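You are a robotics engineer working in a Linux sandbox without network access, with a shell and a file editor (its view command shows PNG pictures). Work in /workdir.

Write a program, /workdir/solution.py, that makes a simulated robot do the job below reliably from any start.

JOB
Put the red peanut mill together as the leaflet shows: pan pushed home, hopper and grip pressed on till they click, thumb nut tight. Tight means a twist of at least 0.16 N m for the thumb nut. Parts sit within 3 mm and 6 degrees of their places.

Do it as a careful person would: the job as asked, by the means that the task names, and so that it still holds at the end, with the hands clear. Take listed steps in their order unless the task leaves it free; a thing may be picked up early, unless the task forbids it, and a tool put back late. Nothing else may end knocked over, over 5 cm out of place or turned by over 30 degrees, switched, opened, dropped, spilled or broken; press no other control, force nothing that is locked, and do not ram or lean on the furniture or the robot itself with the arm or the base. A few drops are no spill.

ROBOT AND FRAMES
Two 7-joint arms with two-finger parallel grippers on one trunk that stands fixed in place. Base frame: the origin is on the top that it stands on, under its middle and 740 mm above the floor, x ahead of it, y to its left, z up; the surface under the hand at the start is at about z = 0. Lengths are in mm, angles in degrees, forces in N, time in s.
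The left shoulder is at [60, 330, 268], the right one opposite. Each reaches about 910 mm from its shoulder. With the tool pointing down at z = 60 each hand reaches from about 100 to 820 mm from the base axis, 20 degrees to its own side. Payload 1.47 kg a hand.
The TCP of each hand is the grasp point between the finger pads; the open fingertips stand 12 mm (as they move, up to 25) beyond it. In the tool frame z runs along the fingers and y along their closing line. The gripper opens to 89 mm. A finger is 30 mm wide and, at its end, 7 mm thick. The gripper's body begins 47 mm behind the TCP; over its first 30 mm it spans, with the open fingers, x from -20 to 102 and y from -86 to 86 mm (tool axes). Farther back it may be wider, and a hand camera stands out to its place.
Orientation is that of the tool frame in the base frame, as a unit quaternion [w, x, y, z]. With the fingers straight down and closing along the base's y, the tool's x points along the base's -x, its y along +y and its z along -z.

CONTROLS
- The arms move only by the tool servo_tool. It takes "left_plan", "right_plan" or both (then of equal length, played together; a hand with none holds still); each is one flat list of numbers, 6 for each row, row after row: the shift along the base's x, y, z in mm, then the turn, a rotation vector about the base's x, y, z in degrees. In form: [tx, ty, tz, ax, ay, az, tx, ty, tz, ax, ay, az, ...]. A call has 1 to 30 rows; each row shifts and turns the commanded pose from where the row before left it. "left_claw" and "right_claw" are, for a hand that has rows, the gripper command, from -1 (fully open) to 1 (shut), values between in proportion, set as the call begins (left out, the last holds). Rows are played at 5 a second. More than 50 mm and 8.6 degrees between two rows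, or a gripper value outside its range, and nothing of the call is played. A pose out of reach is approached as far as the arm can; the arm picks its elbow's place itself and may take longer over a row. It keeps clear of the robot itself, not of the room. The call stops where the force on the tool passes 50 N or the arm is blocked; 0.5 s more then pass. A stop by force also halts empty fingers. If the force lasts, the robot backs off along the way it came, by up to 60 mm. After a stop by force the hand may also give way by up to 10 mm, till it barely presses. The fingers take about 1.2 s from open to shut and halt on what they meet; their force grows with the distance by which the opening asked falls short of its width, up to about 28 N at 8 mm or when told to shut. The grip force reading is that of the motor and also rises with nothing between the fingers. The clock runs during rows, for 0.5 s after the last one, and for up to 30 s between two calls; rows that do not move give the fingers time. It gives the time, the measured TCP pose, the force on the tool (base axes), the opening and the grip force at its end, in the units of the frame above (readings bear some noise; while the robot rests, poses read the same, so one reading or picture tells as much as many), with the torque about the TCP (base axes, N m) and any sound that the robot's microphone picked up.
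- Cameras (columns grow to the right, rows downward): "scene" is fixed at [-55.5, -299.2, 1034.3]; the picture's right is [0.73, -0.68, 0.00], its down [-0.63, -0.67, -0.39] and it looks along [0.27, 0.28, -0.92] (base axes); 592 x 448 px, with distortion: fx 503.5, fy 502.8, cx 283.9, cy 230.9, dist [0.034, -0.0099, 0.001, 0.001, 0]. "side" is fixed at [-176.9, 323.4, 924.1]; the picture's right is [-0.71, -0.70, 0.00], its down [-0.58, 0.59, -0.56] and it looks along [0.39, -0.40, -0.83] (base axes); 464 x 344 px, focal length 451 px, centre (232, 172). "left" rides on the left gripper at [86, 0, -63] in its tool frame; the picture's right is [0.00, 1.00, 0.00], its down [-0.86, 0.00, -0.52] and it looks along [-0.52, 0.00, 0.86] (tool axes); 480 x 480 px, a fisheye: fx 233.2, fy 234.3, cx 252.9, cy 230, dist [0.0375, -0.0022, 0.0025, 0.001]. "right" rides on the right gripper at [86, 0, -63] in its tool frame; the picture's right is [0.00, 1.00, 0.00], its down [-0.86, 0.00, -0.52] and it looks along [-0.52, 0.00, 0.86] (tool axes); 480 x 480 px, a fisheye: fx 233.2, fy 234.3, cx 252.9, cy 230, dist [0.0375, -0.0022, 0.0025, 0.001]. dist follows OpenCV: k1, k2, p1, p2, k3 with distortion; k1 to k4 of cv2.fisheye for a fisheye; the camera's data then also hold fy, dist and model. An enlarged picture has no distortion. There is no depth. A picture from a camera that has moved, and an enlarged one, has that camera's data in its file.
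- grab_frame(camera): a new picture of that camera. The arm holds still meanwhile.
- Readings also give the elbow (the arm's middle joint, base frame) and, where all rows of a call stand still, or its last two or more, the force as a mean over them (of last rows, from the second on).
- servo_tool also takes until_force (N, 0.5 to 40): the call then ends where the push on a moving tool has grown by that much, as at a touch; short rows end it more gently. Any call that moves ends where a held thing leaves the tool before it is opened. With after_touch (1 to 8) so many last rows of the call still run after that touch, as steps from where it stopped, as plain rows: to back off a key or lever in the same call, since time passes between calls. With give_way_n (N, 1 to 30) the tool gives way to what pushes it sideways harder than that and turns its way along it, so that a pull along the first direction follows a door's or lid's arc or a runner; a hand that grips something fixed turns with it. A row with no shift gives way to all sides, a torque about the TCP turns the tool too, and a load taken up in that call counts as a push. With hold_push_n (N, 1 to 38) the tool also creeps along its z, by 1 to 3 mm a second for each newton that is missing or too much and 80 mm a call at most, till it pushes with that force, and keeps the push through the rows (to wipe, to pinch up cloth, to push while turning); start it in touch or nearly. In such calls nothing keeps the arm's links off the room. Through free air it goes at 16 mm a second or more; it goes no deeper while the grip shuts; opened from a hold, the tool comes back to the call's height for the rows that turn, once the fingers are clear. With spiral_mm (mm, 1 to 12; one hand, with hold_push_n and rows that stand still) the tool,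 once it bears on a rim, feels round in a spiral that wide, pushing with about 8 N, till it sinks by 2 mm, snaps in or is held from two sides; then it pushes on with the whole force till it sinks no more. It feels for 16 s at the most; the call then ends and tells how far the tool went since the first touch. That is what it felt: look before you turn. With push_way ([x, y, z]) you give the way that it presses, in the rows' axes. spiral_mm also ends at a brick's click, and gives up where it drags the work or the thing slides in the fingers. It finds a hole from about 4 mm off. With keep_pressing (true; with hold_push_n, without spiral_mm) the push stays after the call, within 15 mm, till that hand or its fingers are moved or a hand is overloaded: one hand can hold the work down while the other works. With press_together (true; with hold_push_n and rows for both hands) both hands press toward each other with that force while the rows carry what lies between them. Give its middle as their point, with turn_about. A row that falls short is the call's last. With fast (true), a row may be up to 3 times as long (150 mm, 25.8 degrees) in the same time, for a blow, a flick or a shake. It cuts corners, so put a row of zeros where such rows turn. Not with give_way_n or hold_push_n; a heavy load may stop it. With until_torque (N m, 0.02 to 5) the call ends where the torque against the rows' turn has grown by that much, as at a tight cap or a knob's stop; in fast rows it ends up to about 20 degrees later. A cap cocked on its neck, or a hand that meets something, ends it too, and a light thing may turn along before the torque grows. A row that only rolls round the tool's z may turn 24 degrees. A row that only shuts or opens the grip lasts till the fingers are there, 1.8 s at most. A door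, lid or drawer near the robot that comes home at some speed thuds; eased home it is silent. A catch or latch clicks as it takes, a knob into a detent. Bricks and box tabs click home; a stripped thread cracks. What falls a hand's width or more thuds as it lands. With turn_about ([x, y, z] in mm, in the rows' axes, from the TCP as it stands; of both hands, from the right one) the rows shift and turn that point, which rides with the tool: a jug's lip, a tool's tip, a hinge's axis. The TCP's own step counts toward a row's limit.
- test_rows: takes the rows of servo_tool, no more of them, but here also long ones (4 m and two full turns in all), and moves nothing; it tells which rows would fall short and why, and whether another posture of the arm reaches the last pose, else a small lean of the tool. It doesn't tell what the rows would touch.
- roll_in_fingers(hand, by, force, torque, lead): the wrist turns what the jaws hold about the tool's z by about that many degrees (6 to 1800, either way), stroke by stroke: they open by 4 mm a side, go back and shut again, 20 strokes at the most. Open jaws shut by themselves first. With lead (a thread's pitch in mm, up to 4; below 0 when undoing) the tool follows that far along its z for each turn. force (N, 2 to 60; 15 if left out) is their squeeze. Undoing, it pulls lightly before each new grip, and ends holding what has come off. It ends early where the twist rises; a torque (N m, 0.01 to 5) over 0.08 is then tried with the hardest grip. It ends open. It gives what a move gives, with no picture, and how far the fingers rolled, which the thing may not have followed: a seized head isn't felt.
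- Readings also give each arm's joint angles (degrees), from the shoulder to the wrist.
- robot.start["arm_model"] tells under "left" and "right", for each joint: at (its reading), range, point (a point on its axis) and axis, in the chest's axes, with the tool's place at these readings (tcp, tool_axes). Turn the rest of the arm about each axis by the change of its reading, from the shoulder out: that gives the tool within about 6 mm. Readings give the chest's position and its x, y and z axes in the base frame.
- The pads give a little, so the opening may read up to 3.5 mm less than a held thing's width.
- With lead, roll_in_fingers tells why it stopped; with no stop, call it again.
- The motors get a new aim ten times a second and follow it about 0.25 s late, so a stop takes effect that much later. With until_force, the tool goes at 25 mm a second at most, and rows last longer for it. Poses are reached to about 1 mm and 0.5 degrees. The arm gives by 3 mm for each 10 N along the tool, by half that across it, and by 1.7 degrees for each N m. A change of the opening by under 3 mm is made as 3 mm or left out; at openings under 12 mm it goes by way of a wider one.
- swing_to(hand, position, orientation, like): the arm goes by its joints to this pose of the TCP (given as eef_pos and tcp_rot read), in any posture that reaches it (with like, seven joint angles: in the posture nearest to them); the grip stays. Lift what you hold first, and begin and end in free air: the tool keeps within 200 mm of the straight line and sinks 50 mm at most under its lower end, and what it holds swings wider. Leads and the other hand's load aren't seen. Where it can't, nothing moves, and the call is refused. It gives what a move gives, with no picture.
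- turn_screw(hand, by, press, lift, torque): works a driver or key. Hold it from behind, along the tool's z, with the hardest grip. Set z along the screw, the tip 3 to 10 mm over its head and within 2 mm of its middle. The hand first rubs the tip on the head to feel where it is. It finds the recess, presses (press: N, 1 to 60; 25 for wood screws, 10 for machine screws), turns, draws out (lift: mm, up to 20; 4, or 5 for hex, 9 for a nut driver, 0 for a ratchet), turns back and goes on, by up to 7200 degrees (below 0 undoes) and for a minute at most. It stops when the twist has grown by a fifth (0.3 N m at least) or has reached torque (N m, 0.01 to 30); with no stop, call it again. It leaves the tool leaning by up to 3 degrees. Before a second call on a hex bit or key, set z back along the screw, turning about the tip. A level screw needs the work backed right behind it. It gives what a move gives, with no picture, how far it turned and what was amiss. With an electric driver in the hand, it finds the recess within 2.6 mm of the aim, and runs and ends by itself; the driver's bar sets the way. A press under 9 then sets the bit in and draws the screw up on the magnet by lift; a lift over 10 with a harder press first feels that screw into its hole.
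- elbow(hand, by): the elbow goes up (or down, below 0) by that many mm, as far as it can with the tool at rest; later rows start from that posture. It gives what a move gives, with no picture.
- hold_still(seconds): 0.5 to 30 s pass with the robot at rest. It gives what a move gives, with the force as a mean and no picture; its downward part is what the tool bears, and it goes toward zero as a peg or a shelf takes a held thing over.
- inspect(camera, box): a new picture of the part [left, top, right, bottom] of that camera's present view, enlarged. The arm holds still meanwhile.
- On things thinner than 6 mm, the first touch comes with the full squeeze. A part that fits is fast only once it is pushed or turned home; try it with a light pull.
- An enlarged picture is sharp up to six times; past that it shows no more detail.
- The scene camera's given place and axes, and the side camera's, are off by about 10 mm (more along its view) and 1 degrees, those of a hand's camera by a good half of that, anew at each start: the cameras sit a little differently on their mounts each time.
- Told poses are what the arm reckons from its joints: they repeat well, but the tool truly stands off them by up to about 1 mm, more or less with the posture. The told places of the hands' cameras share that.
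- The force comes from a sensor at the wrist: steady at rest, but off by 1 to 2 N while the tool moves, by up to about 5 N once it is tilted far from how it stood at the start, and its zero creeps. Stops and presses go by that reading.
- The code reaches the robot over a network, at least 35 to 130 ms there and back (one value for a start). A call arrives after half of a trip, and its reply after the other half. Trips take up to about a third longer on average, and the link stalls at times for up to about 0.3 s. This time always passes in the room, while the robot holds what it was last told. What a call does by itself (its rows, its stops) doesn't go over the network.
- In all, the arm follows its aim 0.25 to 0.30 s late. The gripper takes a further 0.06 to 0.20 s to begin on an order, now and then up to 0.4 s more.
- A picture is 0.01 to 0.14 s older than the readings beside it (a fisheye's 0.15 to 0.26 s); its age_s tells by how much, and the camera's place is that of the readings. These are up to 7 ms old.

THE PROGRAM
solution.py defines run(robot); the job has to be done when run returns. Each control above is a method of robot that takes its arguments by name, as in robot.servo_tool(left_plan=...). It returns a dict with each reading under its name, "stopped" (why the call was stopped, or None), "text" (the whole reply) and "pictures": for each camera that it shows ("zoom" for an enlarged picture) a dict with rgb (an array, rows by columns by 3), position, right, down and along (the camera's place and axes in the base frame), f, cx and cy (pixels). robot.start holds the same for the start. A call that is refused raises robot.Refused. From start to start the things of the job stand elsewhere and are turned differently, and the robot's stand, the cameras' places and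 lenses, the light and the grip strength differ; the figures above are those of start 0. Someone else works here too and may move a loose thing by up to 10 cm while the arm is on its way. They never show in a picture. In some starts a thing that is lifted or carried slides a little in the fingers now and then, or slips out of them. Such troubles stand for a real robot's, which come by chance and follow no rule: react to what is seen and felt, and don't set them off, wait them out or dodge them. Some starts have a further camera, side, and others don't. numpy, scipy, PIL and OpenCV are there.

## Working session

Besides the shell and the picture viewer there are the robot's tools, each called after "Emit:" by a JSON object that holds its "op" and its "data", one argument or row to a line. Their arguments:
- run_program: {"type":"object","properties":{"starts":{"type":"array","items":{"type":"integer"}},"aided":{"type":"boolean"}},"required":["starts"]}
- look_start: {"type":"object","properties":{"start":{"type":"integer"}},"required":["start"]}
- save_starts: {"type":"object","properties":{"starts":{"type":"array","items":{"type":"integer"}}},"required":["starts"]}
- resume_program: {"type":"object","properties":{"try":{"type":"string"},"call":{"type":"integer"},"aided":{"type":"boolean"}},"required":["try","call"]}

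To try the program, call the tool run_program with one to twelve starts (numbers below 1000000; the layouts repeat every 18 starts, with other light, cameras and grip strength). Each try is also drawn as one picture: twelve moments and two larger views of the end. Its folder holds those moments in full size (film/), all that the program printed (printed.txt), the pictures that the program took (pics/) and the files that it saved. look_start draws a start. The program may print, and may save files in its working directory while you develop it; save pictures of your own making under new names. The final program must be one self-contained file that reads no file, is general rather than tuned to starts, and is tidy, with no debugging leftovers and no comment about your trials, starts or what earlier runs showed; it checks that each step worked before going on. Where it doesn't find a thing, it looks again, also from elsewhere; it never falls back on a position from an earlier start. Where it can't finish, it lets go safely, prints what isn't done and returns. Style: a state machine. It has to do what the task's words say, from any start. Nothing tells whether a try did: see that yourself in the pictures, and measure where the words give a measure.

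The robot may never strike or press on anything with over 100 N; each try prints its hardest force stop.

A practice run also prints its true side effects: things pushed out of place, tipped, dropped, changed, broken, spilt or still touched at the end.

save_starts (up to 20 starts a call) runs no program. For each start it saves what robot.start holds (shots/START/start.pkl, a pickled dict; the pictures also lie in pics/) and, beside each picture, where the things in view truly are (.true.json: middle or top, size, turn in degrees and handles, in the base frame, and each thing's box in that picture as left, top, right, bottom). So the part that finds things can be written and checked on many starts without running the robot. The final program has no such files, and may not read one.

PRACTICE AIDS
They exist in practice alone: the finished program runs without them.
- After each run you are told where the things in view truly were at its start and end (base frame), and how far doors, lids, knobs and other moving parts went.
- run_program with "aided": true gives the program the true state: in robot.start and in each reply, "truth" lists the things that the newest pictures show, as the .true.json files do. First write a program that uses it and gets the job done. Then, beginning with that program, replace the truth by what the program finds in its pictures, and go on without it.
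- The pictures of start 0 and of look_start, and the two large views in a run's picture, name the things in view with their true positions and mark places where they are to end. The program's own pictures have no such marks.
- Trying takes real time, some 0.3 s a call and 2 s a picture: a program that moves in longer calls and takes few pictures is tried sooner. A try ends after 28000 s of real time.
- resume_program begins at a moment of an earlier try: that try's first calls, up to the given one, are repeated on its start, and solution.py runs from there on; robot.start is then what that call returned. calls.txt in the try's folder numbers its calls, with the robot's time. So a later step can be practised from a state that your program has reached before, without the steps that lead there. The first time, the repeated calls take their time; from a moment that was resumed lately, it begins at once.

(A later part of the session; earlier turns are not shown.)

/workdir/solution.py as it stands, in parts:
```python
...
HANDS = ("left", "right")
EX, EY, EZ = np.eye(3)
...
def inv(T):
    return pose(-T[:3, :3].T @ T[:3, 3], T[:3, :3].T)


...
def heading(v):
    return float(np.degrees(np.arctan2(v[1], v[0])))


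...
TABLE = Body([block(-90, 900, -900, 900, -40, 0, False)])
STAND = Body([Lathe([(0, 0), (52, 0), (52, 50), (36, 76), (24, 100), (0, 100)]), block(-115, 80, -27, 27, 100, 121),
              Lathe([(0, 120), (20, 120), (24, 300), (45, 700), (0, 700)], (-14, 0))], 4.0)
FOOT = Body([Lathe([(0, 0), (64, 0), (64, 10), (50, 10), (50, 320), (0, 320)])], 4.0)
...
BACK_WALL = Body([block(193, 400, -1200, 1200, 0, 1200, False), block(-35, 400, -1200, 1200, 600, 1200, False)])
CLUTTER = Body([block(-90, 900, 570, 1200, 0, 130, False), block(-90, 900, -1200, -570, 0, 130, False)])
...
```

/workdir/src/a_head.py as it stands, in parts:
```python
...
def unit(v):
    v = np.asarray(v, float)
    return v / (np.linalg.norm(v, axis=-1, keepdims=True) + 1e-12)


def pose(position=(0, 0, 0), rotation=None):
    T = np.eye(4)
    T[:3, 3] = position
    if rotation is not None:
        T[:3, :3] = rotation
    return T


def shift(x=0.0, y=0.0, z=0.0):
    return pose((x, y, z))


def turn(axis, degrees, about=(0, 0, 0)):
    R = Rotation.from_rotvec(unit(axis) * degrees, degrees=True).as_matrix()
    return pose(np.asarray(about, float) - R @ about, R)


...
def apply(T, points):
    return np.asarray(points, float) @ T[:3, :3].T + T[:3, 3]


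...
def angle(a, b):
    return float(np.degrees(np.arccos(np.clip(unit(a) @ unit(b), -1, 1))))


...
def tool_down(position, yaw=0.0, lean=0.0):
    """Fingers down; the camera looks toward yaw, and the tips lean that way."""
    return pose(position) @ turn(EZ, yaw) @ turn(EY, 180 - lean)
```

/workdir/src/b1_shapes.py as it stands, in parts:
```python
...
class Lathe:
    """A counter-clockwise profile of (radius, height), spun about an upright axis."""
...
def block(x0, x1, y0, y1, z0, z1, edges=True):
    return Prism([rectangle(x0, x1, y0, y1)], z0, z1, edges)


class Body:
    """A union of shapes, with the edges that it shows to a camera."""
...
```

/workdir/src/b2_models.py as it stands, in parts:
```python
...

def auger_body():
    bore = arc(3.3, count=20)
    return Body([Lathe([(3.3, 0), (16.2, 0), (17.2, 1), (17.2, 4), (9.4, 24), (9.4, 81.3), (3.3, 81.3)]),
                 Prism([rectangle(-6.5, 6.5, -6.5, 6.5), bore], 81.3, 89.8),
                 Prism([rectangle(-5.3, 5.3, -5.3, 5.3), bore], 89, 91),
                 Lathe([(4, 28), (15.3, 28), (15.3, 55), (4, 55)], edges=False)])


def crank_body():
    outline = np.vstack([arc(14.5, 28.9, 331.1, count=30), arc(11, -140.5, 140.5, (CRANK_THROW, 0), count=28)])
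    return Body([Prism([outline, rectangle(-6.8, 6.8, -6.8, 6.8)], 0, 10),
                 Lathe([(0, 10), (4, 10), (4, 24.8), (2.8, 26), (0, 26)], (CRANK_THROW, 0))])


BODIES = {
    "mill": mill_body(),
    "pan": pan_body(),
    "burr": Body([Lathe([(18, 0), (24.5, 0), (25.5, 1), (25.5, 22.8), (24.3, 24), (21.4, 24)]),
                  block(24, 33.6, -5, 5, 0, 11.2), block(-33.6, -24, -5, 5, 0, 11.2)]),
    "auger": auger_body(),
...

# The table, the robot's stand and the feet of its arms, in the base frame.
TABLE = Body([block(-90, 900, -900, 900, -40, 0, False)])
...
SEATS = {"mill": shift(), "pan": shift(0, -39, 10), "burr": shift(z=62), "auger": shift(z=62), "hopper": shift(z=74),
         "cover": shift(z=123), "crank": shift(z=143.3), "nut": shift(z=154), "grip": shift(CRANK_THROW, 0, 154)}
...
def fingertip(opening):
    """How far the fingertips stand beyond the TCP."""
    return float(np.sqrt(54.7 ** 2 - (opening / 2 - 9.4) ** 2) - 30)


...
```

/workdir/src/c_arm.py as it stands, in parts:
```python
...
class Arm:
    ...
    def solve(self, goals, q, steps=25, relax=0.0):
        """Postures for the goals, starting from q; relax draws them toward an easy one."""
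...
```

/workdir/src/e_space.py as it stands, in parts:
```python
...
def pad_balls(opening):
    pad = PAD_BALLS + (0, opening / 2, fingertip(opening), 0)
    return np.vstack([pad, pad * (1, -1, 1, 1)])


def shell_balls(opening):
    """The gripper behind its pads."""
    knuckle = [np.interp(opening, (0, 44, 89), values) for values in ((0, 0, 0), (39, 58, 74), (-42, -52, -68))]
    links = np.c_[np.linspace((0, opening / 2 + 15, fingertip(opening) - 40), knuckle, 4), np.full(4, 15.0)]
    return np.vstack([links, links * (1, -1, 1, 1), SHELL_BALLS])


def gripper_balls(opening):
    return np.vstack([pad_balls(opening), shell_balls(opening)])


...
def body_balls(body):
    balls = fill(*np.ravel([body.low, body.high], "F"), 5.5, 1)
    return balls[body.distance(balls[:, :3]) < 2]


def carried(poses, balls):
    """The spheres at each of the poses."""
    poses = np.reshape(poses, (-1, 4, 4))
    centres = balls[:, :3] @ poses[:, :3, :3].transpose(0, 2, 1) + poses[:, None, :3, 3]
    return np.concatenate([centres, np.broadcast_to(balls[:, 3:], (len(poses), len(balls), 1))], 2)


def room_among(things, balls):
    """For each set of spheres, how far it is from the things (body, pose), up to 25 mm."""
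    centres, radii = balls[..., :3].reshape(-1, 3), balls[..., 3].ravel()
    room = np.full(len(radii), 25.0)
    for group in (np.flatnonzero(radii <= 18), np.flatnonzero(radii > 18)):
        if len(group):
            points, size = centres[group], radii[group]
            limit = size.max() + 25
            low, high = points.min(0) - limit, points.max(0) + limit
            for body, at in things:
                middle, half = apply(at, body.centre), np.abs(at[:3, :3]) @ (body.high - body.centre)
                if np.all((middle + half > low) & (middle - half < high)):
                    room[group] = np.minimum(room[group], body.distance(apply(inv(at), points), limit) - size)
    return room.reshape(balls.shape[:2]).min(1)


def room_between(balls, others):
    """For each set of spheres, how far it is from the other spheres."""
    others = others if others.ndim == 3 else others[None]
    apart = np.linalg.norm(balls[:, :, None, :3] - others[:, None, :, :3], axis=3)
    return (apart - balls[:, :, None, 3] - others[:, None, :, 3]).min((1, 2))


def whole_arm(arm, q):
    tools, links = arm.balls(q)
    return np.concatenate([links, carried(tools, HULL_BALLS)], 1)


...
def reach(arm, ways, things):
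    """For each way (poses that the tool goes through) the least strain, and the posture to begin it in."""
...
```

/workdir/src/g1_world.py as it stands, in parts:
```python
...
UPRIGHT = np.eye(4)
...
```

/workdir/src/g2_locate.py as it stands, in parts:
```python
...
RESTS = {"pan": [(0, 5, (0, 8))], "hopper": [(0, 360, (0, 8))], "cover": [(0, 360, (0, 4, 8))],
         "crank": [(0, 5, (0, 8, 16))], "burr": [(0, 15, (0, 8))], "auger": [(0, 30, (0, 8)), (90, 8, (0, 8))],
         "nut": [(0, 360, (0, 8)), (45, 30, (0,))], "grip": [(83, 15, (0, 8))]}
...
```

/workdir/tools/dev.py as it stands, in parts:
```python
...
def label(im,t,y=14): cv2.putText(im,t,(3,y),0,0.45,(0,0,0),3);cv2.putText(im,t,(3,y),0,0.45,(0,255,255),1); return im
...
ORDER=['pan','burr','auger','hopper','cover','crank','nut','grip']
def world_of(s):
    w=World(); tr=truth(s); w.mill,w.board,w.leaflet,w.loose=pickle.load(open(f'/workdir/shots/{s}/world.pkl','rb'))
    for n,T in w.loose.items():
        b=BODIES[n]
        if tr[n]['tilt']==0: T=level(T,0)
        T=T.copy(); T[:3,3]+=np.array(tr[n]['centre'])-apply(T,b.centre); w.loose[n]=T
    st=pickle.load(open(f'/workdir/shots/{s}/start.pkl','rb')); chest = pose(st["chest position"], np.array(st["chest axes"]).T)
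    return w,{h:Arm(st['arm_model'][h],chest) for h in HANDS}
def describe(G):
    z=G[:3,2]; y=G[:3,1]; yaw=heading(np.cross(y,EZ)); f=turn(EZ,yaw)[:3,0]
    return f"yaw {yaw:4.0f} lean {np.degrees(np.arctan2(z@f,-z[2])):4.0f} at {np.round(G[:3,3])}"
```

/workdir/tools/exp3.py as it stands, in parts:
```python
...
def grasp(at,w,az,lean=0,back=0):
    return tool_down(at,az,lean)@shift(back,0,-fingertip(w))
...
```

```bash
cd /workdir && git add -A . >/dev/null 2>&1; cat .gitignore 2>/dev/null; ls runs | tr '\n' ' '; ls runs/014_start0 runs/010_start0 | head -80; du -sh .git runs shots; df -h . | tail -1
```

```text
002_start0 003_start0 004_start0 005_start0 006_start0 007_start0 008_start0 009_start0 010_start0 011_start0 012_start0 013_start0 014_start0 015_start0 016_start0 017_start0 017_start14 018_start1 018_start2 018_start3 018_start4 018_start5 018_start6 018_start7 018_start8 019_start10 019_start11 019_start12 019_start13 019_start15 019_start16 019_start17 019_start9 020_start11 021_start11 022_start10 022_start2 grip0.npy runs/010_start0:
auger_afterl.pkl
auger_afterl.png
auger_afterr.pkl
auger_afterr.png
auger_ah.pkl
auger_ah.png
auger_ao.pkl
auger_ao.png
auger_bh.pkl
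auger_bh.png
auger_bo.pkl
auger_bo.png
burr_afterl.pkl
burr_afterl.png
burr_afterr.pkl
burr_afterr.png
burr_ah.pkl
burr_ah.png
burr_ao.pkl
burr_ao.png
burr_bh.pkl
burr_bh.png
burr_bo.pkl
burr_bo.png
calls.txt
cover_afterl.pkl
cover_afterl.png
cover_afterr.pkl
cover_afterr.png
cover_ah.pkl
cover_ah.png
cover_ao.pkl
cover_ao.png
cover_bh.pkl
cover_bh.png
cover_bo.pkl
cover_bo.png
film
film.png
hopper_afterl.pkl
hopper_afterl.png
hopper_afterr.pkl
hopper_afterr.png
hopper_ah.pkl
hopper_ah.png
hopper_ao.pkl
hopper_ao.png
hopper_bh.pkl
hopper_bh.png
hopper_bo.pkl
hopper_bo.png
pics
printed.txt
solution.py

runs/014_start0:
calls.txt
crank_afterl.pkl
crank_afterl.png
crank_afterr.pkl
crank_afterr.png
film
film.png
grip_afterl.pkl
grip_afterl.png
grip_afterr.pkl
grip_afterr.png
grip_ah.pkl
grip_ah.png
grip_ao.pkl
grip_ao.png
grip_bh.pkl
grip_bh.png
grip_bo.pkl
grip_bo.png
pics
printed.txt
solution.py
719M	runs
68M	shots
/dev/vda        252G  2.2G   79G   3% /du: cannot access '.git': No such file or directory
```

View /workdir/start0/pics/000_scene.png

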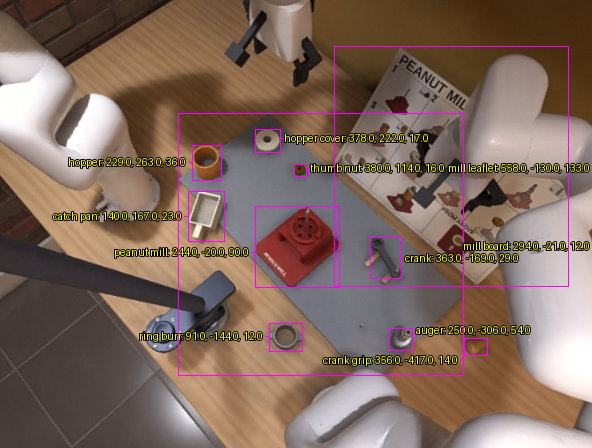

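```bash
cd /workdir && ls -a src && python3 - <<'EOF'
import re
p='src/b2_models.py'; s=open(p).read()
old=s[s.index('def auger_body():'):s.index('def crank_body():')]
new='''def auger_body():
    return Body([Lathe([(3.3, 0), (16.2, 0), (17.2, 1), (17.2, 4), (9.4, 24), (9.4, 81.3), (3.3, 81.3)]),
                 Lathe([(3.3, 81), (6.6, 81), (6.6, 91), (3.3, 91)], edges=False),
                 Lathe([(4, 28), (15.3, 28), (15.3, 55), (4, 55)], edges=False)])


'''
s=s.replace(old,new)
s=s.replace('''# The table, the robot's stand''','''# The square at the auger's top, which takes the crank.
SQUARE = Body([block(-6.5, 6.5, -6.5, 6.5, 81.3, 89.8), block(-5.3, 5.3, -5.3, 5.3, 89, 91)], 0.6)

# The table, the robot's stand''')
open(p,'w').write(s)
p='src/g2_locate.py'; s=open(p).read()
s=s.replace('"auger": [(0, 30, (0, 8)), (90, 8, (0, 8))]','"auger": [(0, 360, (0, 8)), (90, 8, (0, 8))]')
open(p,'w').write(s)
EOF
cat > src/i_plan.py <<'EOF'


# ---------------------------------------------------------------- choosing grasps and ways

ALL_ROUND = tuple(range(0, 360, 15))
GAPE = 14.0
LIFT = 128.0
ENTRY_HEIGHT = 184.0

# Where the pads may bear on a part: the contact's middle, its half height, the part's width there,
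# the headings that the tool may take, and what it costs to hold the part there.
Hold = namedtuple("Hold", "middle span width headings cost")
HOLDS = {"pan": [Hold((0, -17, 22), 12, 14, (90, 270), 0), Hold((0, 14, 20), 15, 52, (90, 270), 0.3),
                 Hold((0, 38, 20), 15, 52, (90, 270), 0.6)],
         "burr": [Hold((0, 0, 18), 5, 51, ALL_ROUND, 0)],
         "auger": [Hold((0, 0, 69), 12, 18.8, ALL_ROUND, 0)],
         "hopper": [Hold((0, 0, 42), 14, 59, ALL_ROUND, 0)],
         "cover": [Hold((0, 0, 12), 4.5, 59, ALL_ROUND, 0)],
         "crank": [Hold((0, 0, 5), 5, 29, ALL_ROUND, 0), Hold((35, 0, 5), 5, 14, (0, 180), 0.8)],
         "nut": [Hold((0, 0, 9.5), 5.5, 26.8, ALL_ROUND, 0)],
         "grip": [Hold((0, 0, 27), 3.5, 29, ALL_ROUND, 0)]}

# The turn about its axis after which a part fits again, and how far from its seat it is lined up.
PERIODS = {"pan": 360, "burr": 180, "auger": 15, "hopper": 15, "cover": 15, "crank": 360, "nut": 15, "grip": 15}
GATES = {"pan": (0, -82, 2), "burr": (0, 0, 18), "auger": (0, 0, 108), "hopper": (0, 0, 18), "cover": (0, 0, 34),
         "crank": (0, 0, 25), "nut": (0, 0, 16), "grip": (0, 0, 22)}

# Where the hand may leave a part, from its seat, and what that costs.
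STOPS = {"pan": [((0, -short, 1), short / 60) for short in (0, 20, 40, 60)], "nut": [((0, 0, 9), 0)]}

# Where fingertips push a part home: the point, the direction, their opening, the tool's headings and its tilts.
Push = namedtuple("Push", "point way opening headings tilts")
PUSHES = {"pan": Push((0, -30, 17), EY, 0, (0, 90, 180, 270), (-30, -15, 0, 15, 30, 45, 60)),
          "hopper": Push((0, 0, 56), -EZ, 48, ALL_ROUND, (0,)), "grip": Push((0, 0, 38), -EZ, 0, ALL_ROUND, (0,))}

Grasp = namedtuple("Grasp", "name pose width")
Option = namedtuple("Option", "cost hand posture way detail")


@functools.cache
def grasp_table(name, hold):
    """Tool poses in the part's frame with their costs, and labels for those that share an attitude of the
    tool and for those that differ only by a turn after which the part fits again."""
    line = np.linspace(-hold.span, hold.span, 21)
    poses, costs, cells, twins = [], [], [], []
    for kind, (lean, aside, depth) in enumerate(itertools.product(
            range(-165, 181, 15), (0, -7, 7, -12, 12), (1.5, 3, 4.5, 7, 11, 16))):
        tool = tool_down((0, 0, 0), 0, lean) @ shift(aside, 0, depth)
        x, _, z = apply(inv(tool), np.outer(line, EZ)).T
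        borne = np.mean(np.clip(np.min([15 - np.abs(x), -z, 38 + z], 0) / 3, 0, 1)) * 2 * hold.span
        if borne > min(5.5, 0.9 * hold.span):
            for yaw in hold.headings:
                poses.append(pose(hold.middle) @ turn(EZ, yaw) @ tool @ shift(z=-fingertip(hold.width)))
                costs.append(hold.cost + 8 / borne + abs(aside) / 60 + depth / 100 + (lean > 0) * 0.2)
                cells.append(lean * 360 + yaw)
                twins.append(kind * 360 + yaw % PERIODS[name])
    return np.array(poses), np.array(costs), np.array(cells), np.array(twins)


def raised(poses, offsets):
    poses = np.array(poses, float)
    poses[..., :3, 3] += offsets
    return poses


def approach(tools):
    """The ways down to some tool poses, the last stretch in the plane of the pads."""
    closing = tools[..., :3, 1]
    near = raised(tools, 50 * unit(EZ - closing[..., 2:] * closing))
    return np.stack([raised(near, EZ * (LIFT - near[..., 2, 3:] + tools[..., 2, 3:])), near, tools], -3)


def stations(ways, spacing=30.0):
    """Poses all along the ways, from their ends back."""
    yield ways[:, -1]
    for leg in reversed(range(ways.shape[1] - 1)):
        a, b = ways[:, leg + 1], ways[:, leg]
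        count = int(np.ceil(np.linalg.norm((a - b)[:, :3, 3], axis=1).max(initial=0) / spacing))
        yield from (a + (b - a) * (i + 1) / count for i in range(count))


def tightness(costs, things, poses, balls, least, enough):
    """The costs, raised where the spheres come near the things at any of the poses."""
    extra = np.where(np.isfinite(costs), 0, np.inf)
    for at in poses:
        alive = np.flatnonzero(np.isfinite(extra))
        if len(alive):
            room = room_among(things, carried(at[alive], balls), enough)
            near = (np.maximum(0, enough - room) / (enough - least)) ** 2
            extra[alive] = np.maximum(extra[alive], np.where(room < least, np.inf, near))
    return costs + extra


def gripper_tightness(costs, things, ways, opening):
    costs = tightness(costs, things, stations(ways), pad_balls(opening), 1.0, 3.5)
    return tightness(costs, things, stations(ways), shell_balls(opening), 2, 12)


def grasp_tightness(costs, things, ways, width):
    costs = tightness(costs, things, [ways[:, -1]], pad_balls(width), 0.8, 2.5)
    return gripper_tightness(costs, things, ways, width + GAPE)


def slant_cost(tools):
    """Fingers that point down are best; they never point upward."""
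    down = -tools[:, 2, 2]
    return np.where(down > -0.2, 1.5 * (1 - down), np.inf)


def least_of(labels, costs):
    """For each entry, the least cost among those with its label."""
    least = np.full(labels.max() + 1, np.inf)
    np.minimum.at(least, labels, costs)
    return least[labels]


def leading(labels, costs, count):
    """Whether each entry is among the cheapest few of those with its label."""
    order = np.lexsort((costs, labels))
    rank = np.empty(len(order), int)
    rank[order] = np.arange(len(order)) - np.searchsorted(labels[order], labels[order])
    return (rank < count) & np.isfinite(costs)


def cheapest(options):
    return sorted(options, key=lambda option: option.cost)


class Planner:
    def __init__(self, arms, world):
        self.arms, self.world = arms, world

    def shared_reach(self, hand, ways, costs, cells, things):
        """The costs with the arm's strain, worked out once for each attitude of the tool."""
        alive = np.flatnonzero(np.isfinite(costs))
        _, first, back = np.unique(cells[alive], return_index=True, return_inverse=True)
        costs = costs.copy()
        costs[alive] += reach(self.arms[hand], ways[alive[first]], things)[0][back]
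        return costs

    def options(self, hands, ways, costs, things, details, most=48):
        """The cheapest of some ways that an arm can follow."""
        best = np.argsort(costs)[:min(most, np.isfinite(costs).sum())]
        return cheapest(Option(costs[i] + strain, hand, posture, ways[i], details[i]) for hand in hands
                        for i, strain, posture in zip(best, *reach(self.arms[hand], ways[best], things))
                        if strain < np.inf)

    def paths(self, name):
        """The poses that a part goes through on its way into the mill, for each place where it may be left."""
        seat = self.world.seat(name)
        gate = seat @ pose(GATES[name])
        entry = raised(gate, EZ * (ENTRY_HEIGHT - gate[2, 3]))
        return [(self.world.mill @ np.array([entry, gate, seat @ pose(stop)]), cost)
                for stop, cost in STOPS.get(name, [((0, 0, 0), 0)])]

    def fitting_costs(self, name, path, grasps, width, things, costs):
        """What it costs to bring a part along a path into the mill and to draw the hand away."""
        ways = path @ grasps[:, None]
        costs = costs + slant_cost(ways[:, -1])
        if name == "nut":
            costs[(grasps[:, 2, 2] > -0.998) | (np.hypot(*grasps[:, :2, 3].T) > 2.5)] = np.inf
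        if name == "pan" and len(path) > 1:
            rest = [(body, at) for body, at in things if body is not BODIES["mill"]]
            costs += tightness(np.zeros(1), rest, stations(path[None]), body_balls(BODIES[name]), 2, 6)
            costs = gripper_tightness(costs, things, approach(ways[:, -1]), width + GAPE)
        return ways, grasp_tightness(costs, things, ways, width)

    def picks(self, name, place, direct):
        """Ways to pick a part up; if direct, only with grasps in which it can go into the mill."""
        return cheapest(option for hold in HOLDS[name] for option in self.picks_at(name, place, hold, direct))

    def picks_at(self, name, place, hold, direct):
        things, own = self.world.things(name), [(BODIES[name], place)]
        grasps, priors, cells, twins = grasp_table(name, hold)
        ways, kept = approach(place @ grasps), True

        def wanted(costs):
            return np.where(np.isfinite(least_of(twins, costs)), 0, np.inf)

        # The first round weighs only the ways' ends, and keeps the best few grasps of each attitude.
        for start in (2, 0):
            costs = np.where(kept, priors + slant_cost(ways[:, -1]), np.inf)
            costs = tightness(costs, own, [ways[:, -1]], pad_balls(hold.width), -1.3, -1)
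            costs = grasp_tightness(costs, things, ways[:, start:], hold.width)
            costs = tightness(costs, own, stations(ways[:, start:]), gripper_balls(hold.width + GAPE), 2, 4)
            fittings = [self.fitting_costs(name, path[start:], grasps, hold.width, things, wanted(costs) + cost)
                        for path, cost in self.paths(name) if direct]
            kept = leading(cells, costs + (least_of(twins, np.min([c for _, c in fittings], 0)) if direct else 0), 2)
        for hand in HANDS:
            total = self.shared_reach(hand, ways, np.where(kept, costs, np.inf), cells, things)
            if direct:
                total += least_of(twins, np.min([self.shared_reach(hand, inward, each + wanted(total), cells, things)
                                                 for inward, each in fittings], 0))
            total[~leading(cells, total, 1)] = np.inf
            yield from self.options([hand], ways, total, things, [Grasp(name, g, hold.width) for g in grasps], 12)

    def fittings(self, hand, grasp):
        """Ways to bring the held part into the mill."""
        name, things, found = grasp.name, self.world.things(grasp.name), []
        turned = np.array([turn(EZ, spin) for spin in range(0, 360, PERIODS[name])])
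        for path, cost in self.paths(name):
            ways, costs = self.fitting_costs(name, path, turned @ grasp.pose, grasp.width, things, cost)
            found += self.options([hand], ways, costs, things, path @ turned[:, None])
        return cheapest(found)

    def pushes(self, name, short):
        """Ways to push a part home that stands short of its seat."""
        push, seat, things = PUSHES[name], self.world.mill @ self.world.seat(name), self.world.things(name)
        tools = np.array([pose(push.point) @ turn(EX, tilt) @ tool_down((0, 0, 0), yaw) @
                          shift(z=-fingertip(push.opening)) for tilt in push.tilts for yaw in push.headings])
        for _ in range(20):
            overlap = -room_among([(BODIES[name], UPRIGHT)], carried(tools, pad_balls(push.opening)))
            tools = raised(tools, -np.outer(np.maximum(0, overlap), push.way))
        ready = seat @ raised(tools, -push.way * (short + 8))
        ways = np.concatenate([approach(ready)[:, ::2], (seat @ tools)[:, None]], 1)
        costs = gripper_tightness(slant_cost(ready) / 3, things, ways, push.opening)
        costs = tightness(costs, [(BODIES[name], seat)], [ways[:, -1]], shell_balls(push.opening), 2, 6)
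        return self.options(HANDS, ways, costs, things, [seat[:3, :3] @ push.way] * len(ways))
EOF
python3 - <<'EOF'
p='/workdir/src/e_space.py'; s=open(p).read()
s=s.replace('''def room_among(things, balls):
    """For each set of spheres, how far it is from the things (body, pose), up to 25 mm."""''','''def room_among(things, balls, most=25.0):
    """For each set of spheres, how far it is from the things (body, pose), up to a limit."""''')
s=s.replace("room = np.full(len(radii), 25.0)","room = np.full(len(radii), float(most))").replace("limit = size.max() + 25","limit = size.max() + most")
open(p,'w').write(s)
EOF
cat > tools/t_plan.py <<'EOF'
exec(open('/workdir/tools/dev.py').read())
for s in map(int,sys.argv[1:]):
    w,arms=world_of(s); P=Planner(arms,w)
    for n in ORDER:
        t=time.time(); o=P.picks(n,w.loose[n],True); t=time.time()-t
        if o:
            f=P.fittings(o[0].hand,o[0].detail); short=0
            if f and n=='pan': short=-(inv(w.mill@w.seat(n))@f[0].detail[-1])[1,3].round()
            ps=''
            if n in PUSHES:
                p=P.pushes(n,short); ps=f'short {short} push '+(f'{p[0].hand[0]} {p[0].cost:.1f}' if p else 'NONE')
            print(f"{s:2d} {n:6s} {o[0].hand[0]} {o[0].cost:4.1f} w{o[0].detail.width:.0f} {describe(o[0].detail.pose)} sl {angle(o[0].way[-1][:3,2],-EZ):.0f} fit {f[0].cost if f else -1:.1f} {ps} t{t:.0f}",flush=True)
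        else:
            o=P.picks(n,w.loose[n],False)
            print(f"{s:2d} {n:6s} NONE", f"{o[0].hand[0]} {o[0].cost:4.1f} {describe(o[0].detail.pose)}" if o else 'NO PICK',flush=True)
        w.loose.pop(n); w.seats[n]=SEATS[n]
EOF
export OMP_NUM_THREADS=1 OPENBLAS_NUM_THREADS=1; python3 tools/t_plan.py 0 > /tmp/a.txt & python3 tools/t_plan.py 14 > /tmp/b.txt; wait; cat /tmp/a.txt /tmp/b.txt
```

```text
.
..
a_head.py
b1_shapes.py
b2_models.py
b3_vision.py
c_arm.py
d_rig.py
e_space.py
f_find.py
g1_world.py
g2_locate.py
h_scout.py
i_plan.py
 0 pan    r  5.9 w52 yaw   90 lean  -15 at [-0.  4. 29.] sl 8 fit 3.1 short 60.0 push NONE t1
 0 burr   l  6.7 w51 yaw   15 lean  -45 at [ 5.  1. 40.] sl 45 fit 2.8  t2
 0 auger  r  1.9 w19 yaw  -15 lean   30 at [-9.  2. 84.] sl 30 fit 0.3  t4
 0 hopper r  1.9 w59 yaw -105 lean    0 at [ 0.  0. 58.] sl 0 fit 0.2 short 0 push l 0.1 t5
 0 cover  l  2.4 w59 yaw  150 lean   15 at [-6.  3. 32.] sl 15 fit 0.2  t3
 0 crank  r  2.1 w29 yaw  -15 lean    0 at [-0.  0. 26.] sl 0 fit 0.1  t2
 0 nut    l  1.7 w27 yaw  -60 lean    0 at [-0.  0. 27.] sl 0 fit 0.1  t1
 0 grip   r  5.1 w29 yaw   15 lean   90 at [-21.  -6.  27.] sl 15 fit 2.3 short 0 push l 0.1 t2
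14 pan    l  5.5 w52 yaw  -90 lean  -15 at [-0. -2. 34.] sl 15 fit 2.9 short 60.0 push NONE t1
14 burr   r  4.1 w51 yaw  -60 lean   45 at [-3.  4. 40.] sl 45 fit 1.1  t2
14 auger  l  1.4 w19 yaw  165 lean    0 at [ 0. -0. 83.] sl 0 fit 0.2  t4
14 hopper l  1.2 w59 yaw  150 lean    0 at [ 0. -0. 58.] sl 0 fit 0.2 short 0 push r 0.1 t5
14 cover  l  2.2 w59 yaw  165 lean    0 at [ 0. -0. 30.] sl 0 fit 0.2  t3
14 crank  r  3.1 w29 yaw -150 lean   30 at [ 1.  1. 31.] sl 30 fit 0.5  t2
14 nut    r  1.8 w27 yaw -105 lean    0 at [ 0.  0. 27.] sl 0 fit 0.1  t1
14 grip   r  6.3 w29 yaw   15 lean   15 at [-16.  -4.  41.] sl 65 fit 0.2 short 0 push l 0.0 t2
```

```bash
cd /workdir && grep -l "pan" runs/00[5-9]*/solution.py; grep -n -i "pan" runs/00[5-9]*/solution.py | grep -v "BODIES\|SEATS\|def pan_body\|\"pan\": pan" | cut -c1-260 | tail -12; cat > /tmp/t.py <<'EOF'
exec(open('/workdir/tools/dev.py').read())
names={id(b):n for n,b in BODIES.items()}; names.update({id(TABLE):'table',id(STAND):'stand',id(FOOT):'foot',id(BACK_WALL):'wall',id(CLUTTER):'clutter'})
def worst(things,poses,balls):
    r=[(min(room_among([t],carried(p,balls))[0] for p in poses),names.get(id(t[0]),'?')) for t in things]; r.sort(); return f'{r[0][1]} {r[0][0]:.0f}'
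for s in range(18):
    w,arms=world_of(s); F=w.mill@SEATS['pan']
    print(s,'mill',w.mill[:2,3].round(),round(heading(w.mill[:3,0])),'leaflet',w.leaflet[:2,3].round(),'handle at gate',apply(F,(0,-112,0))[:2].round(), 'pan',w.loose['pan'][:2,3].round(),round(heading(w.loose['pan'][:3,0])))
EOF
python3 /tmp/t.py
```

```text
runs/006_start0/solution.py
runs/007_start0/solution.py
runs/008_start0/solution.py
runs/009_start0/solution.py
runs/007_start0/solution.py:682:        pre=pose(-way*back+(0,0,6 if n=='pan' else 0))@S
runs/007_start0/solution.py:693:        if n=='pan':
runs/008_start0/solution.py:419:        span = max(4.0, reach * self.scale)
runs/008_start0/solution.py:420:        self.step = 2.0 if span > 45 else 1.0
runs/008_start0/solution.py:421:        self.offsets = np.arange(-np.ceil(span / self.step), np.ceil(span / self.step) + 1) * self.step
runs/008_start0/solution.py:422:        height, clear = view.profiles(self.uv, normals, self.offsets, 1.8 if span > 45 else 1.1)
runs/008_start0/solution.py:682:ORDER=['mill','pan','burr','auger','hopper','cover','crank','nut','grip']
runs/009_start0/solution.py:419:        span = max(4.0, reach * self.scale)
runs/009_start0/solution.py:420:        self.step = 2.0 if span > 45 else 1.0
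runs/009_start0/solution.py:421:        self.offsets = np.arange(-np.ceil(span / self.step), np.ceil(span / self.step) + 1) * self.step
runs/009_start0/solution.py:422:        height, clear = view.profiles(self.uv, normals, self.offsets, 1.8 if span > 45 else 1.1)
runs/009_start0/solution.py:682:ORDER=['mill','pan','burr','auger','hopper','cover','crank','nut','grip']
0 mill [264. -20.] -92 leaflet [ 462. -131.] handle at gate [113. -16.] pan [124. 156.] -60
1 mill [299.  63.] -94 leaflet [514.  10.] handle at gate [149.  73.] pan [273. 188.] 51
2 mill [305.  24.] -90 leaflet [520.  66.] handle at gate [154.  24.] pan [227. 158.] 101
3 mill [331.  78.] 78 leaflet [508.  36.] handle at gate [479.  46.] pan [180. 218.] 65
4 mill [298.  33.] -94 leaflet [510.  -6.] handle at gate [147.  44.] pan [371. 179.] 64
5 mill [310. -34.] -89 leaflet [514. -11.] handle at gate [159. -36.] pan [276.  72.] -4
6 mill [ 316. -108.] -83 leaflet [519. -50.] handle at gate [ 166. -126.] pan [361. 113.] -84
7 mill [292. -70.] -88 leaflet [502.  -4.] handle at gate [141. -75.] pan [127.  63.] -119
8 mill [341.  40.] 164 leaflet [515.  69.] handle at gate [381. 186.] pan [200. 110.] -15
9 mill [339.  79.] -5 leaflet [506.  66.] handle at gate [325. -72.] pan [174. 173.] 49
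10 mill [262.  14.] -92 leaflet [463. -25.] handle at gate [111.  19.] pan [323. 131.] 91
11 mill [223. -62.] 152 leaflet [464. -25.] handle at gate [294.  71.] pan [410. 202.] 127
12 mill [ 245. -112.] -87 leaflet [460. -91.] handle at gate [  94. -120.] pan [126.  91.] 14
13 mill [299.  29.] -94 leaflet [512.  -0.] handle at gate [148.  39.] pan [284. 168.] 117
14 mill [366. -58.] 103 leaflet [ 515. -101.] handle at gate [513. -24.] pan [366.  70.] 1
15 mill [318.  83.] -91 leaflet [510.  74.] handle at gate [167.  85.] pan [388. 346.] 43
16 mill [315.   9.] -175 leaflet [514.  25.] handle at gate [302. 159.] pan [261. 169.] -92
17 mill [334. -32.] 42 leaflet [524. -73.] handle at gate [ 436. -143.] pan [301.  97.] -11
```

```bash
cd /workdir && cat > /tmp/t.py <<'EOF'
exec(open('/workdir/tools/dev.py').read())
for s in map(int,sys.argv[1:]):
    w,arms=world_of(s); P=Planner(arms,w); n='pan'
    o=P.picks(n,w.loose[n],True)
    if not o: print(s,'NONE'); continue
    f=P.fittings(o[0].hand,o[0].detail); short=-(inv(w.mill@w.seat(n))@f[0].detail[-1])[1,3].round()
    print(f"{s:2d} {o[0].hand[0]} {o[0].cost:4.1f} w{o[0].detail.width:.0f} {describe(o[0].detail.pose)} fit {f[0].cost:.1f} short {short} push",[ (f'{p[0].cost:.1f}' if (p:=P.pushes(n,k)) else '-') for k in (0,20,40,60)],flush=True)
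EOF
export OMP_NUM_THREADS=1 OPENBLAS_NUM_THREADS=1; python3 /tmp/t.py 0 1 2 3 4 5 6 7 8 > /tmp/a.txt & python3 /tmp/t.py 9 10 11 12 13 14 15 16 17 > /tmp/b.txt; wait; cat /tmp/a.txt /tmp/b.txt; sed -n 670,700p runs/007_start0/solution.py | cut -c1-220
```

```text
 0 r  5.9 w52 yaw   90 lean  -15 at [-0.  4. 29.] fit 3.1 short 60.0 push ['0.6', '0.8', '-', '-']
 1 r  2.6 w14 yaw   90 lean    0 at [ -0. -24.  36.] fit 0.8 short 20.0 push ['0.5', '0.5', '0.5', '0.5']
 2 r  3.3 w14 yaw   90 lean  -15 at [ -0. -24.  42.] fit 1.3 short 40.0 push ['0.5', '0.5', '0.6', '0.7']
 3 r  3.4 w52 yaw   90 lean    0 at [-0.  2. 35.] fit 1.1 short 40.0 push ['0.3', '0.3', '0.4', '0.6']
 4 r  3.4 w14 yaw   90 lean    0 at [ -0. -24.  36.] fit 1.6 short 20.0 push ['0.5', '0.5', '0.7', '0.7']
 5 l  3.5 w14 yaw  -90 lean    0 at [ -0. -29.  40.] fit 1.5 short 60.0 push ['0.5', '0.5', '0.5', '0.7']
 6 l  2.7 w14 yaw   90 lean    0 at [ -0. -24.  36.] fit 0.8 short 20.0 push ['0.5', '0.5', '0.5', '0.5']
 7 r  7.3 w52 yaw   90 lean    0 at [-0. 31. 26.] fit 4.2 short 60.0 push ['0.5', '0.5', '0.5', '0.5']
 8 l  3.9 w14 yaw   90 lean   15 at [ -0. -27.  33.] fit 0.7 short -0.0 push ['0.4', '0.5', '0.5', '0.5']
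 9 r  2.7 w14 yaw   90 lean    0 at [ -0. -24.  36.] fit 0.9 short 20.0 push ['0.3', '0.3', '0.3', '0.3']
10 r  3.2 w14 yaw   90 lean  -15 at [ -0. -24.  42.] fit 1.3 short 40.0 push ['0.7', '0.8', '-', '-']
11 l  2.2 w14 yaw   90 lean    0 at [ -0. -24.  36.] fit 0.9 short 20.0 push ['0.2', '0.3', '0.3', '0.3']
12 l 15.3 w14 yaw   90 lean  -15 at [ -0. -24.  42.] fit 1.3 short 40.0 push ['0.5', '0.5', '0.7', '3.6']
13 r  3.2 w14 yaw   90 lean  -15 at [ -0. -24.  42.] fit 1.3 short 40.0 push ['0.5', '0.5', '0.7', '0.7']
14 l  5.5 w52 yaw  -90 lean  -15 at [-0. -2. 34.] fit 2.9 short 60.0 push ['0.4', '0.5', '0.8', '-']
15 l  5.3 w14 yaw   90 lean    0 at [ -0. -24.  36.] fit 3.5 short 20.0 push ['0.5', '0.5', '0.5', '0.5']
16 r  2.5 w14 yaw   90 lean    0 at [ -0. -24.  36.] fit 0.8 short 20.0 push ['0.4', '0.4', '0.4', '0.4']
17 l  2.5 w14 yaw   90 lean    0 at [ -0. -24.  36.] fit 0.9 short 20.0 push ['0.4', '0.4', '0.4', '0.4']
      ('burr','right',pose((91.4,-144.6,0))@turn(EZ,-47.4),51,grasp((0,0,17),51,180,35,4),0),
      ('auger','right',pose((250.3,-306.6,8))@turn(EZ,121.8),19,grasp((0,0,60),19,90),0),
      ('hopper','left',pose((228.9,262.7,8)),59,grasp((0,0,34),59,90),0),
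      ('cover','left',pose((377.8,222.7,8)),59,grasp((0,0,8),59,90),0),
      ('crank','right',pose((373.2,-136.1,16))@turn(EZ,-106.5),29,grasp((0,0,1.5),29,0),0),
      ('nut','left',pose((380,115,8)),27,grasp((0,0,4),27,90),0)]
    for n,h,T,w,G,spin in jobs:
        b=BODIES[n]; A=T@G; up=shift(z=190-A[2,3])@A
        x.swing(h,up); x.jaws(h,min(88,w+20)); x.line(h,A@shift(z=-35)); x.line(h,A,until_force=8); x.say(h,n+' at')
        x.jaws(h,0); x.say(h,'shut'); x.line(h,up); x.say(h,'lifted')
        S=M@SEATS[n]; way=M[:3,1] if n=='pan' else -EZ
        back={'pan':84,'burr':112,'auger':112,'hopper':100,'cover':52,'crank':30,'nut':20}[n]
        pre=pose(-way*back+(0,0,6 if n=='pan' else 0))@S
        x.line(h,shift(z=110)@up); x.swing(h,shift(z=300-(pre@G)[2,3])@pre@G); x.line(h,pre@G); x.call('hold_still',seconds=0.5)
        def measure(G,tag):
            held=x.tcp(h)@inv(G); v=look(x,h,apply(held,b.centre),b.radius*1.1+8,n+'_hand'+tag)
            F=Fit([(b,I4)],held,[v],(2,2,2,3,3,3)); G2=inv(F.pose)@x.tcp(h); d=G@inv(G2)
            print(' in hand',round(F.score,2),d[:3,3],rotvec(d)); save(v,[([(b,I4)],F.pose,())],n+'_hand'+tag)
            v=look(x,h,apply(M,(0,0,90)),110,n+'_mill'+tag); pieces=[(BODIES[k],SEATS[k]) for k in done]
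            Fm=Fit(pieces,M,[v],(1.5,1.5,1,.2,.2,1),[(b,F.pose)]); d=inv(M)@Fm.pose; print(' mill',round(Fm.score,2),d[:3,3],rotvec(d))
            save(v,[(pieces,Fm.pose,[(b,F.pose)])],n+'_mill'+tag)
            return G2,Fm.pose
        G,M2=measure(G,''); S=M2@SEATS[n]
        if n=='pan':
            x.line(h,pose(-way*84+(0,0,2))@S@G); x.line(h,pose(-way*30+(0,0,2))@S@G,until_force=6); x.say(h,'half')
            for d in (10,3,0,-2): x.line(h,pose(-way*d+(0,0,1.5))@S@G,until_force=6); x.say(h,f'{d} {(inv(S)@x.tcp(h)@inv(G))[:3,3]}')
        else:
            x.line(h,pose(-way*(back-3))@S@G)
            for d in {'burr':(16,6,0,-2),'auger':(95,30,6,0,-2),'hopper':(16,8,4,0,-2),'cover':(10,4,0,-2),'crank':(12,5,0,-2),'nut':(12,9)}[n]:
                r=x.line(h,pose(-way*d)@S@G,until_force=6); x.say(h,f'{d} {(inv(S)@x.tcp(h)@inv(G))[:3,3]}')
                if r['stopped']: break
```

```bash
cd /workdir && python3 - <<'EOF'
p='/workdir/src/i_plan.py'; s=open(p).read()
old=s[s.index('PUSHES = {'):s.index('Grasp = namedtuple')]
new='''PUSHES = {"pan": [Push((0, -30, 17), EY, 0, (0, 90, 180, 270), (-30, -15, 0, 15, 30, 45)),
                  Push((0, -10, 17), EY, 22, (90, 270), (-30, -15, 0, 15, 30))],
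          "hopper": [Push((0, 0, 56), -EZ, 48, ALL_ROUND, (0,))], "grip": [Push((0, 0, 38), -EZ, 0, ALL_ROUND, (0,))]}

'''
s=s.replace(old,new)
old=s[s.index('    def pushes('):]
new='''    def pushes(self, name, short):
        """Ways to push a part home, or nearer to it, that stands short of its seat."""
        seat, things, found = self.world.mill @ self.world.seat(name), self.world.things(name), []
        for push, left in itertools.product(PUSHES[name], (0, 15) if short > 25 else (0,)):
            tools = np.array([pose(push.point) @ turn(EX, tilt) @ tool_down((0, 0, 0), yaw) @
                              shift(z=-fingertip(push.opening)) for tilt in push.tilts for yaw in push.headings])
            for _ in range(20):
                overlap = -room_among([(BODIES[name], UPRIGHT)], carried(tools, pad_balls(push.opening)))
                tools = raised(tools, -np.outer(np.maximum(0, overlap), push.way))
            ready, end = (seat @ raised(tools, -push.way * back) for back in (short + 7, left))
            ways = np.concatenate([approach(ready)[:, ::2], end[:, None]], 1)
            costs = gripper_tightness(slant_cost(ready) / 3 + left / 15, things, ways, push.opening)
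            costs = tightness(costs, [(BODIES[name], UPRIGHT)], [tools], shell_balls(push.opening), 2, 6)
            found += self.options(HANDS, ways, costs, things, [(push.opening, left)] * len(ways))
        return cheapest(found)
'''
s=s.replace(old,new)
open(p,'w').write(s)
EOF
cat >> tools/dev.py <<'EOF'
TN={id(b):n for n,b in BODIES.items()}; TN.update({id(TABLE):'table',id(STAND):'stand',id(FOOT):'foot',id(BACK_WALL):'wall',id(CLUTTER):'clutter'})
def worst(things,poses,balls):
    poses=list(poses); r=[(min(room_among([t],carried(p,balls))[0] for p in poses),TN.get(id(t[0]),'?')) for t in things]; r.sort(); return f'{r[0][1]} {r[0][0]:.1f}'
def explain(arms,o,things,opening):
    arm=arms[o.hand]; q=[o.posture]
    for T in o.way[1:]: q.append(arm.solve(T[None],q[-1],12)[0][0])
    q=np.array(q); b=whole_arm(arm,q); r=sorted((room_among([t],b[:,3:11]).min(),TN.get(id(t[0]),'?')) for t in things)[0]
    return f"pads {worst(things,stations(o.way[None]),pad_balls(opening))}; shell {worst(things,stations(o.way[None]),shell_balls(opening))}; strain {arm.strain(q).max():.1f} links {r[1]} {r[0]:.0f} self {room_between(b[:,8:],b[:,:3]).min()+10:.0f} q {q[-1].round().astype(int).tolist()}"
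EOF
cat > /tmp/t.py <<'EOF'
exec(open('/workdir/tools/dev.py').read())
for s in map(int,sys.argv[1:]):
    w,arms=world_of(s); P=Planner(arms,w); n='pan'
    o=P.picks(n,w.loose[n],True)
    if not o: print(s,'NONE'); continue
    f=P.fittings(o[0].hand,o[0].detail); short=-(inv(w.mill@w.seat(n))@f[0].detail[-1])[1,3].round()
    print(f"{s:2d} {o[0].hand[0]} {o[0].cost:4.1f} w{o[0].detail.width:.0f} {describe(o[0].detail.pose)} fit {f[0].cost:.1f} short {short} push",[ (f'{p[0].cost:.1f}{p[0].detail}' if (p:=P.pushes(n,k)) else '-') for k in (15,40,60)],flush=True)
    print('    pick',explain(arms,o[0],w.things(n),o[0].detail.width+GAPE)); print('    fit ',explain(arms,f[0],w.things(n),o[0].detail.width+GAPE))
    o=P.picks(n,w.loose[n],False); print(f"    any {o[0].hand[0]} {o[0].cost:4.1f} w{o[0].detail.width:.0f} {describe(o[0].detail.pose)}")
EOF
export OMP_NUM_THREADS=1 OPENBLAS_NUM_THREADS=1; python3 /tmp/t.py 0 1 5 7 > /tmp/a.txt & python3 /tmp/t.py 10 12 14 15 > /tmp/b.txt; wait; cat /tmp/a.txt /tmp/b.txt
```

```text
 0 r  5.9 w52 yaw   90 lean  -15 at [-0.  4. 29.] fit 3.1 short 60.0 push ['0.8(0, 0)', '1.7(0, 15)', '1.7(0, 15)']
    pick pads table 6.3; shell ? 25.0; strain 0.6 links stand 16 self 279 q [84, 26, -2, 115, 4, 46, -131]
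    fit  pads mill 7.1; shell mill 3.9; strain 0.7 links mill 24 self 148 q [76, -1, -11, 151, 23, 37, -133]
    any r  2.1 w52 yaw   90 lean  -15 at [ 0. 17. 31.]
 1 r  2.6 w14 yaw   90 lean    0 at [ -0. -24.  36.] fit 0.8 short 20.0 push ['0.5(0, 0)', '0.5(0, 0)', '0.5(0, 0)']
    pick pads board 10.1; shell mill 21.2; strain 0.6 links ? 25 self 290 q [70, 30, -6, 108, 4, 42, 102]
    fit  pads mill 11.1; shell mill 20.0; strain 0.5 links ? 25 self 211 q [74, 10, -5, 137, 2, 33, -109]
    any l  1.6 w14 yaw   90 lean   15 at [ -0. -28.  37.]
 5 l  3.5 w14 yaw  -90 lean    0 at [ -0. -29.  40.] fit 1.5 short 60.0 push ['0.5(0, 0)', '0.5(0, 0)', '0.7(0, 0)']
    pick pads mill 4.2; shell mill 19.9; strain 0.6 links ? 25 self 156 q [61, 0, -8, 152, 0, 28, 139]
    fit  pads mill 24.3; shell mill 9.5; strain 0.4 links ? 25 self 177 q [78, 3, -6, 146, 1, 31, 72]
    any r  1.3 w14 yaw  -90 lean    0 at [ -0. -24.  36.]
 7 r  7.3 w52 yaw   90 lean    0 at [-0. 31. 26.] fit 4.2 short 60.0 push ['0.5(0, 0)', '0.5(0, 0)', '0.5(0, 0)']
    pick pads board 6.4; shell stand 2.3; strain 0.5 links ? 25 self 179 q [85, 7, -6, 147, -16, 24, -58]
    fit  pads mill 6.8; shell mill 5.0; strain 2.2 links ? 25 self 91 q [68, -9, -12, 162, -4, 26, -121]
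    any l  1.8 w52 yaw  -90 lean   30 at [-0. 12. 41.]
10 r  3.2 w14 yaw   90 lean  -15 at [ -0. -24.  42.] fit 1.3 short 40.0 push ['0.8(0, 0)', '1.7(0, 15)', '1.8(0, 15)']
    pick pads board 14.2; shell ? 25.0; strain 0.6 links ? 25 self 274 q [74, 25, -13, 119, -15, 30, 73]
    fit  pads mill 15.3; shell mill 11.9; strain 0.6 links ? 25 self 170 q [78, 2, -10, 146, 23, 40, -129]
    any l  1.3 w14 yaw   90 lean   15 at [ -0. -27.  33.]
12 l 15.3 w14 yaw   90 lean  -15 at [ -0. -24.  42.] fit 1.3 short 40.0 push ['0.5(0, 0)', '0.6(0, 0)', '1.6(22, 15)']
    pick pads stand 21.5; shell stand 19.4; strain 6.5 links ? 25 self 63 q [19, -26, 55, 165, -127, -12, 126]
    fit  pads mill 15.3; shell mill 11.9; strain 0.6 links ? 25 self 246 q [77, 15, -3, 128, 23, 43, -120]
    any l  8.7 w52 yaw  -90 lean  -15 at [ 0. 19. 28.]
14 l  5.5 w52 yaw  -90 lean  -15 at [-0. -2. 34.] fit 2.9 short 60.0 push ['0.5(0, 0)', '0.8(0, 0)', '-']
    pick pads board 11.0; shell hopper 14.0; strain 0.5 links ? 25 self 237 q [56, 14, -11, 133, -11, 45, 145]
    fit  pads mill 15.0; shell mill 4.6; strain 0.8 links ? 25 self 302 q [39, 34, -2, 99, 15, 58, -138]
    any r  1.3 w14 yaw  -90 lean    0 at [ -0. -24.  36.]
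15 l  5.3 w14 yaw   90 lean    0 at [ -0. -24.  36.] fit 3.5 short 20.0 push ['0.5(0, 0)', '0.5(0, 0)', '0.5(0, 0)']
    pick pads board 10.1; shell ? 25.0; strain 0.6 links ? 25 self 142 q [15, -1, -15, 155, -1, 27, -46]
    fit  pads mill 11.1; shell mill 20.0; strain 3.2 links ? 25 self 69 q [71, -12, -18, 163, -7, 29, -121]
    any l  1.4 w14 yaw   90 lean   15 at [ -0. -27.  33.]
```

```bash
cd /workdir && cat > /tmp/t.py <<'EOF'
exec(open('/workdir/tools/dev.py').read())
w,arms=world_of(12); P=Planner(arms,w); n='pan'
print({k:v[:3,3].round() for k,v in w.loose.items()})
for h in HANDS: print(h,arms[h].points[0],arms[h].low,arms[h].high)
th=w.things(n)
for hold in HOLDS[n]:
  for yaw in (90,270):
    for lean in (-15,0,15):
        G=pose(hold.middle)@tool_down((0,0,0),yaw,lean)@shift(z=7-fingertip(hold.width)); way=approach((w.loose[n]@G)[None])
        print(hold.middle,yaw,lean,worst(th,stations(way),pad_balls(hold.width+14)),worst(th,stations(way),shell_balls(hold.width+14)),[reach(arms[h],way,th)[0].round(1) for h in HANDS],[reach(arms[h],way,[])[0].round(1) for h in HANDS])
EOF
python3 /tmp/t.py
```

```text
{'pan': array([126.,  91.,  10.]), 'hopper': array([255., 105.,   8.]), 'cover': array([368., 175.,   8.]), 'crank': array([ 410., -211.,   12.]), 'burr': array([ 340., -434.,    5.]), 'auger': array([ 149., -452.,   13.]), 'nut': array([401.,  44.,   8.]), 'grip': array([ 475., -305.,   17.])}
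left [ 60.  329.9 267.9] [-120. -105. -170.   20. -175.  -70. -175.] [170. 105. 170. 174. 175. 140. 175.]
right [  60.  -330.1  267.9] [-120. -105. -170.   20. -175.  -70. -175.] [170. 105. 170. 174. 175. 140. 175.]
(0, -17, 22) 90 -15 board 17.5 stand 19.7 [array([6.9]), array([inf])] [array([6.9]), array([4.5])]
(0, -17, 22) 90 0 board 20.3 stand 7.7 [array([8.5]), array([inf])] [array([7.]), array([10.3])]
(0, -17, 22) 90 15 board 18.8 stand -18.5 [array([inf]), array([inf])] [array([1.5]), array([7.7])]
(0, -17, 22) 270 -15 board 18.8 stand -16.6 [array([inf]), array([inf])] [array([1.9]), array([0.7])]
(0, -17, 22) 270 0 board 20.3 stand 9.5 [array([inf]), array([inf])] [array([6.9]), array([0.4])]
(0, -17, 22) 270 15 board 17.5 ? 25.0 [array([7.]), array([inf])] [array([7.]), array([0.4])]
(0, 14, 20) 90 -15 table 10.5 stand 19.7 [array([inf]), array([inf])] [array([inf]), array([4.6])]
(0, 14, 20) 90 0 table 13.4 stand 15.8 [array([7.5]), array([inf])] [array([6.7]), array([4.9])]
(0, 14, 20) 90 15 table 13.3 stand 6.1 [array([inf]), array([inf])] [array([2.8]), array([7.3])]
(0, 14, 20) 270 -15 table 13.3 stand 6.1 [array([inf]), array([inf])] [array([3.1]), array([0.7])]
(0, 14, 20) 270 0 table 13.4 ? 25.0 [array([inf]), array([inf])] [array([6.6]), array([0.4])]
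(0, 14, 20) 270 15 table 10.5 foot 18.0 [array([8.]), array([inf])] [array([8.]), array([0.4])]
(0, 38, 20) 90 -15 table 7.5 ? 25.0 [array([inf]), array([inf])] [array([inf]), array([4.7])]
(0, 38, 20) 90 0 table 10.5 stand 15.8 [array([7.6]), array([inf])] [array([6.8]), array([4.9])]
(0, 38, 20) 90 15 table 10.3 stand 16.0 [array([inf]), array([inf])] [array([10.5]), array([7.1])]
(0, 38, 20) 270 -15 table 10.3 stand 18.2 [array([inf]), array([inf])] [array([10.1]), array([0.7])]
(0, 38, 20) 270 0 table 10.5 foot 15.6 [array([inf]), array([inf])] [array([7.3]), array([0.5])]
(0, 38, 20) 270 15 table 7.5 foot 8.3 [array([inf]), array([inf])] [array([inf]), array([0.5])]
```

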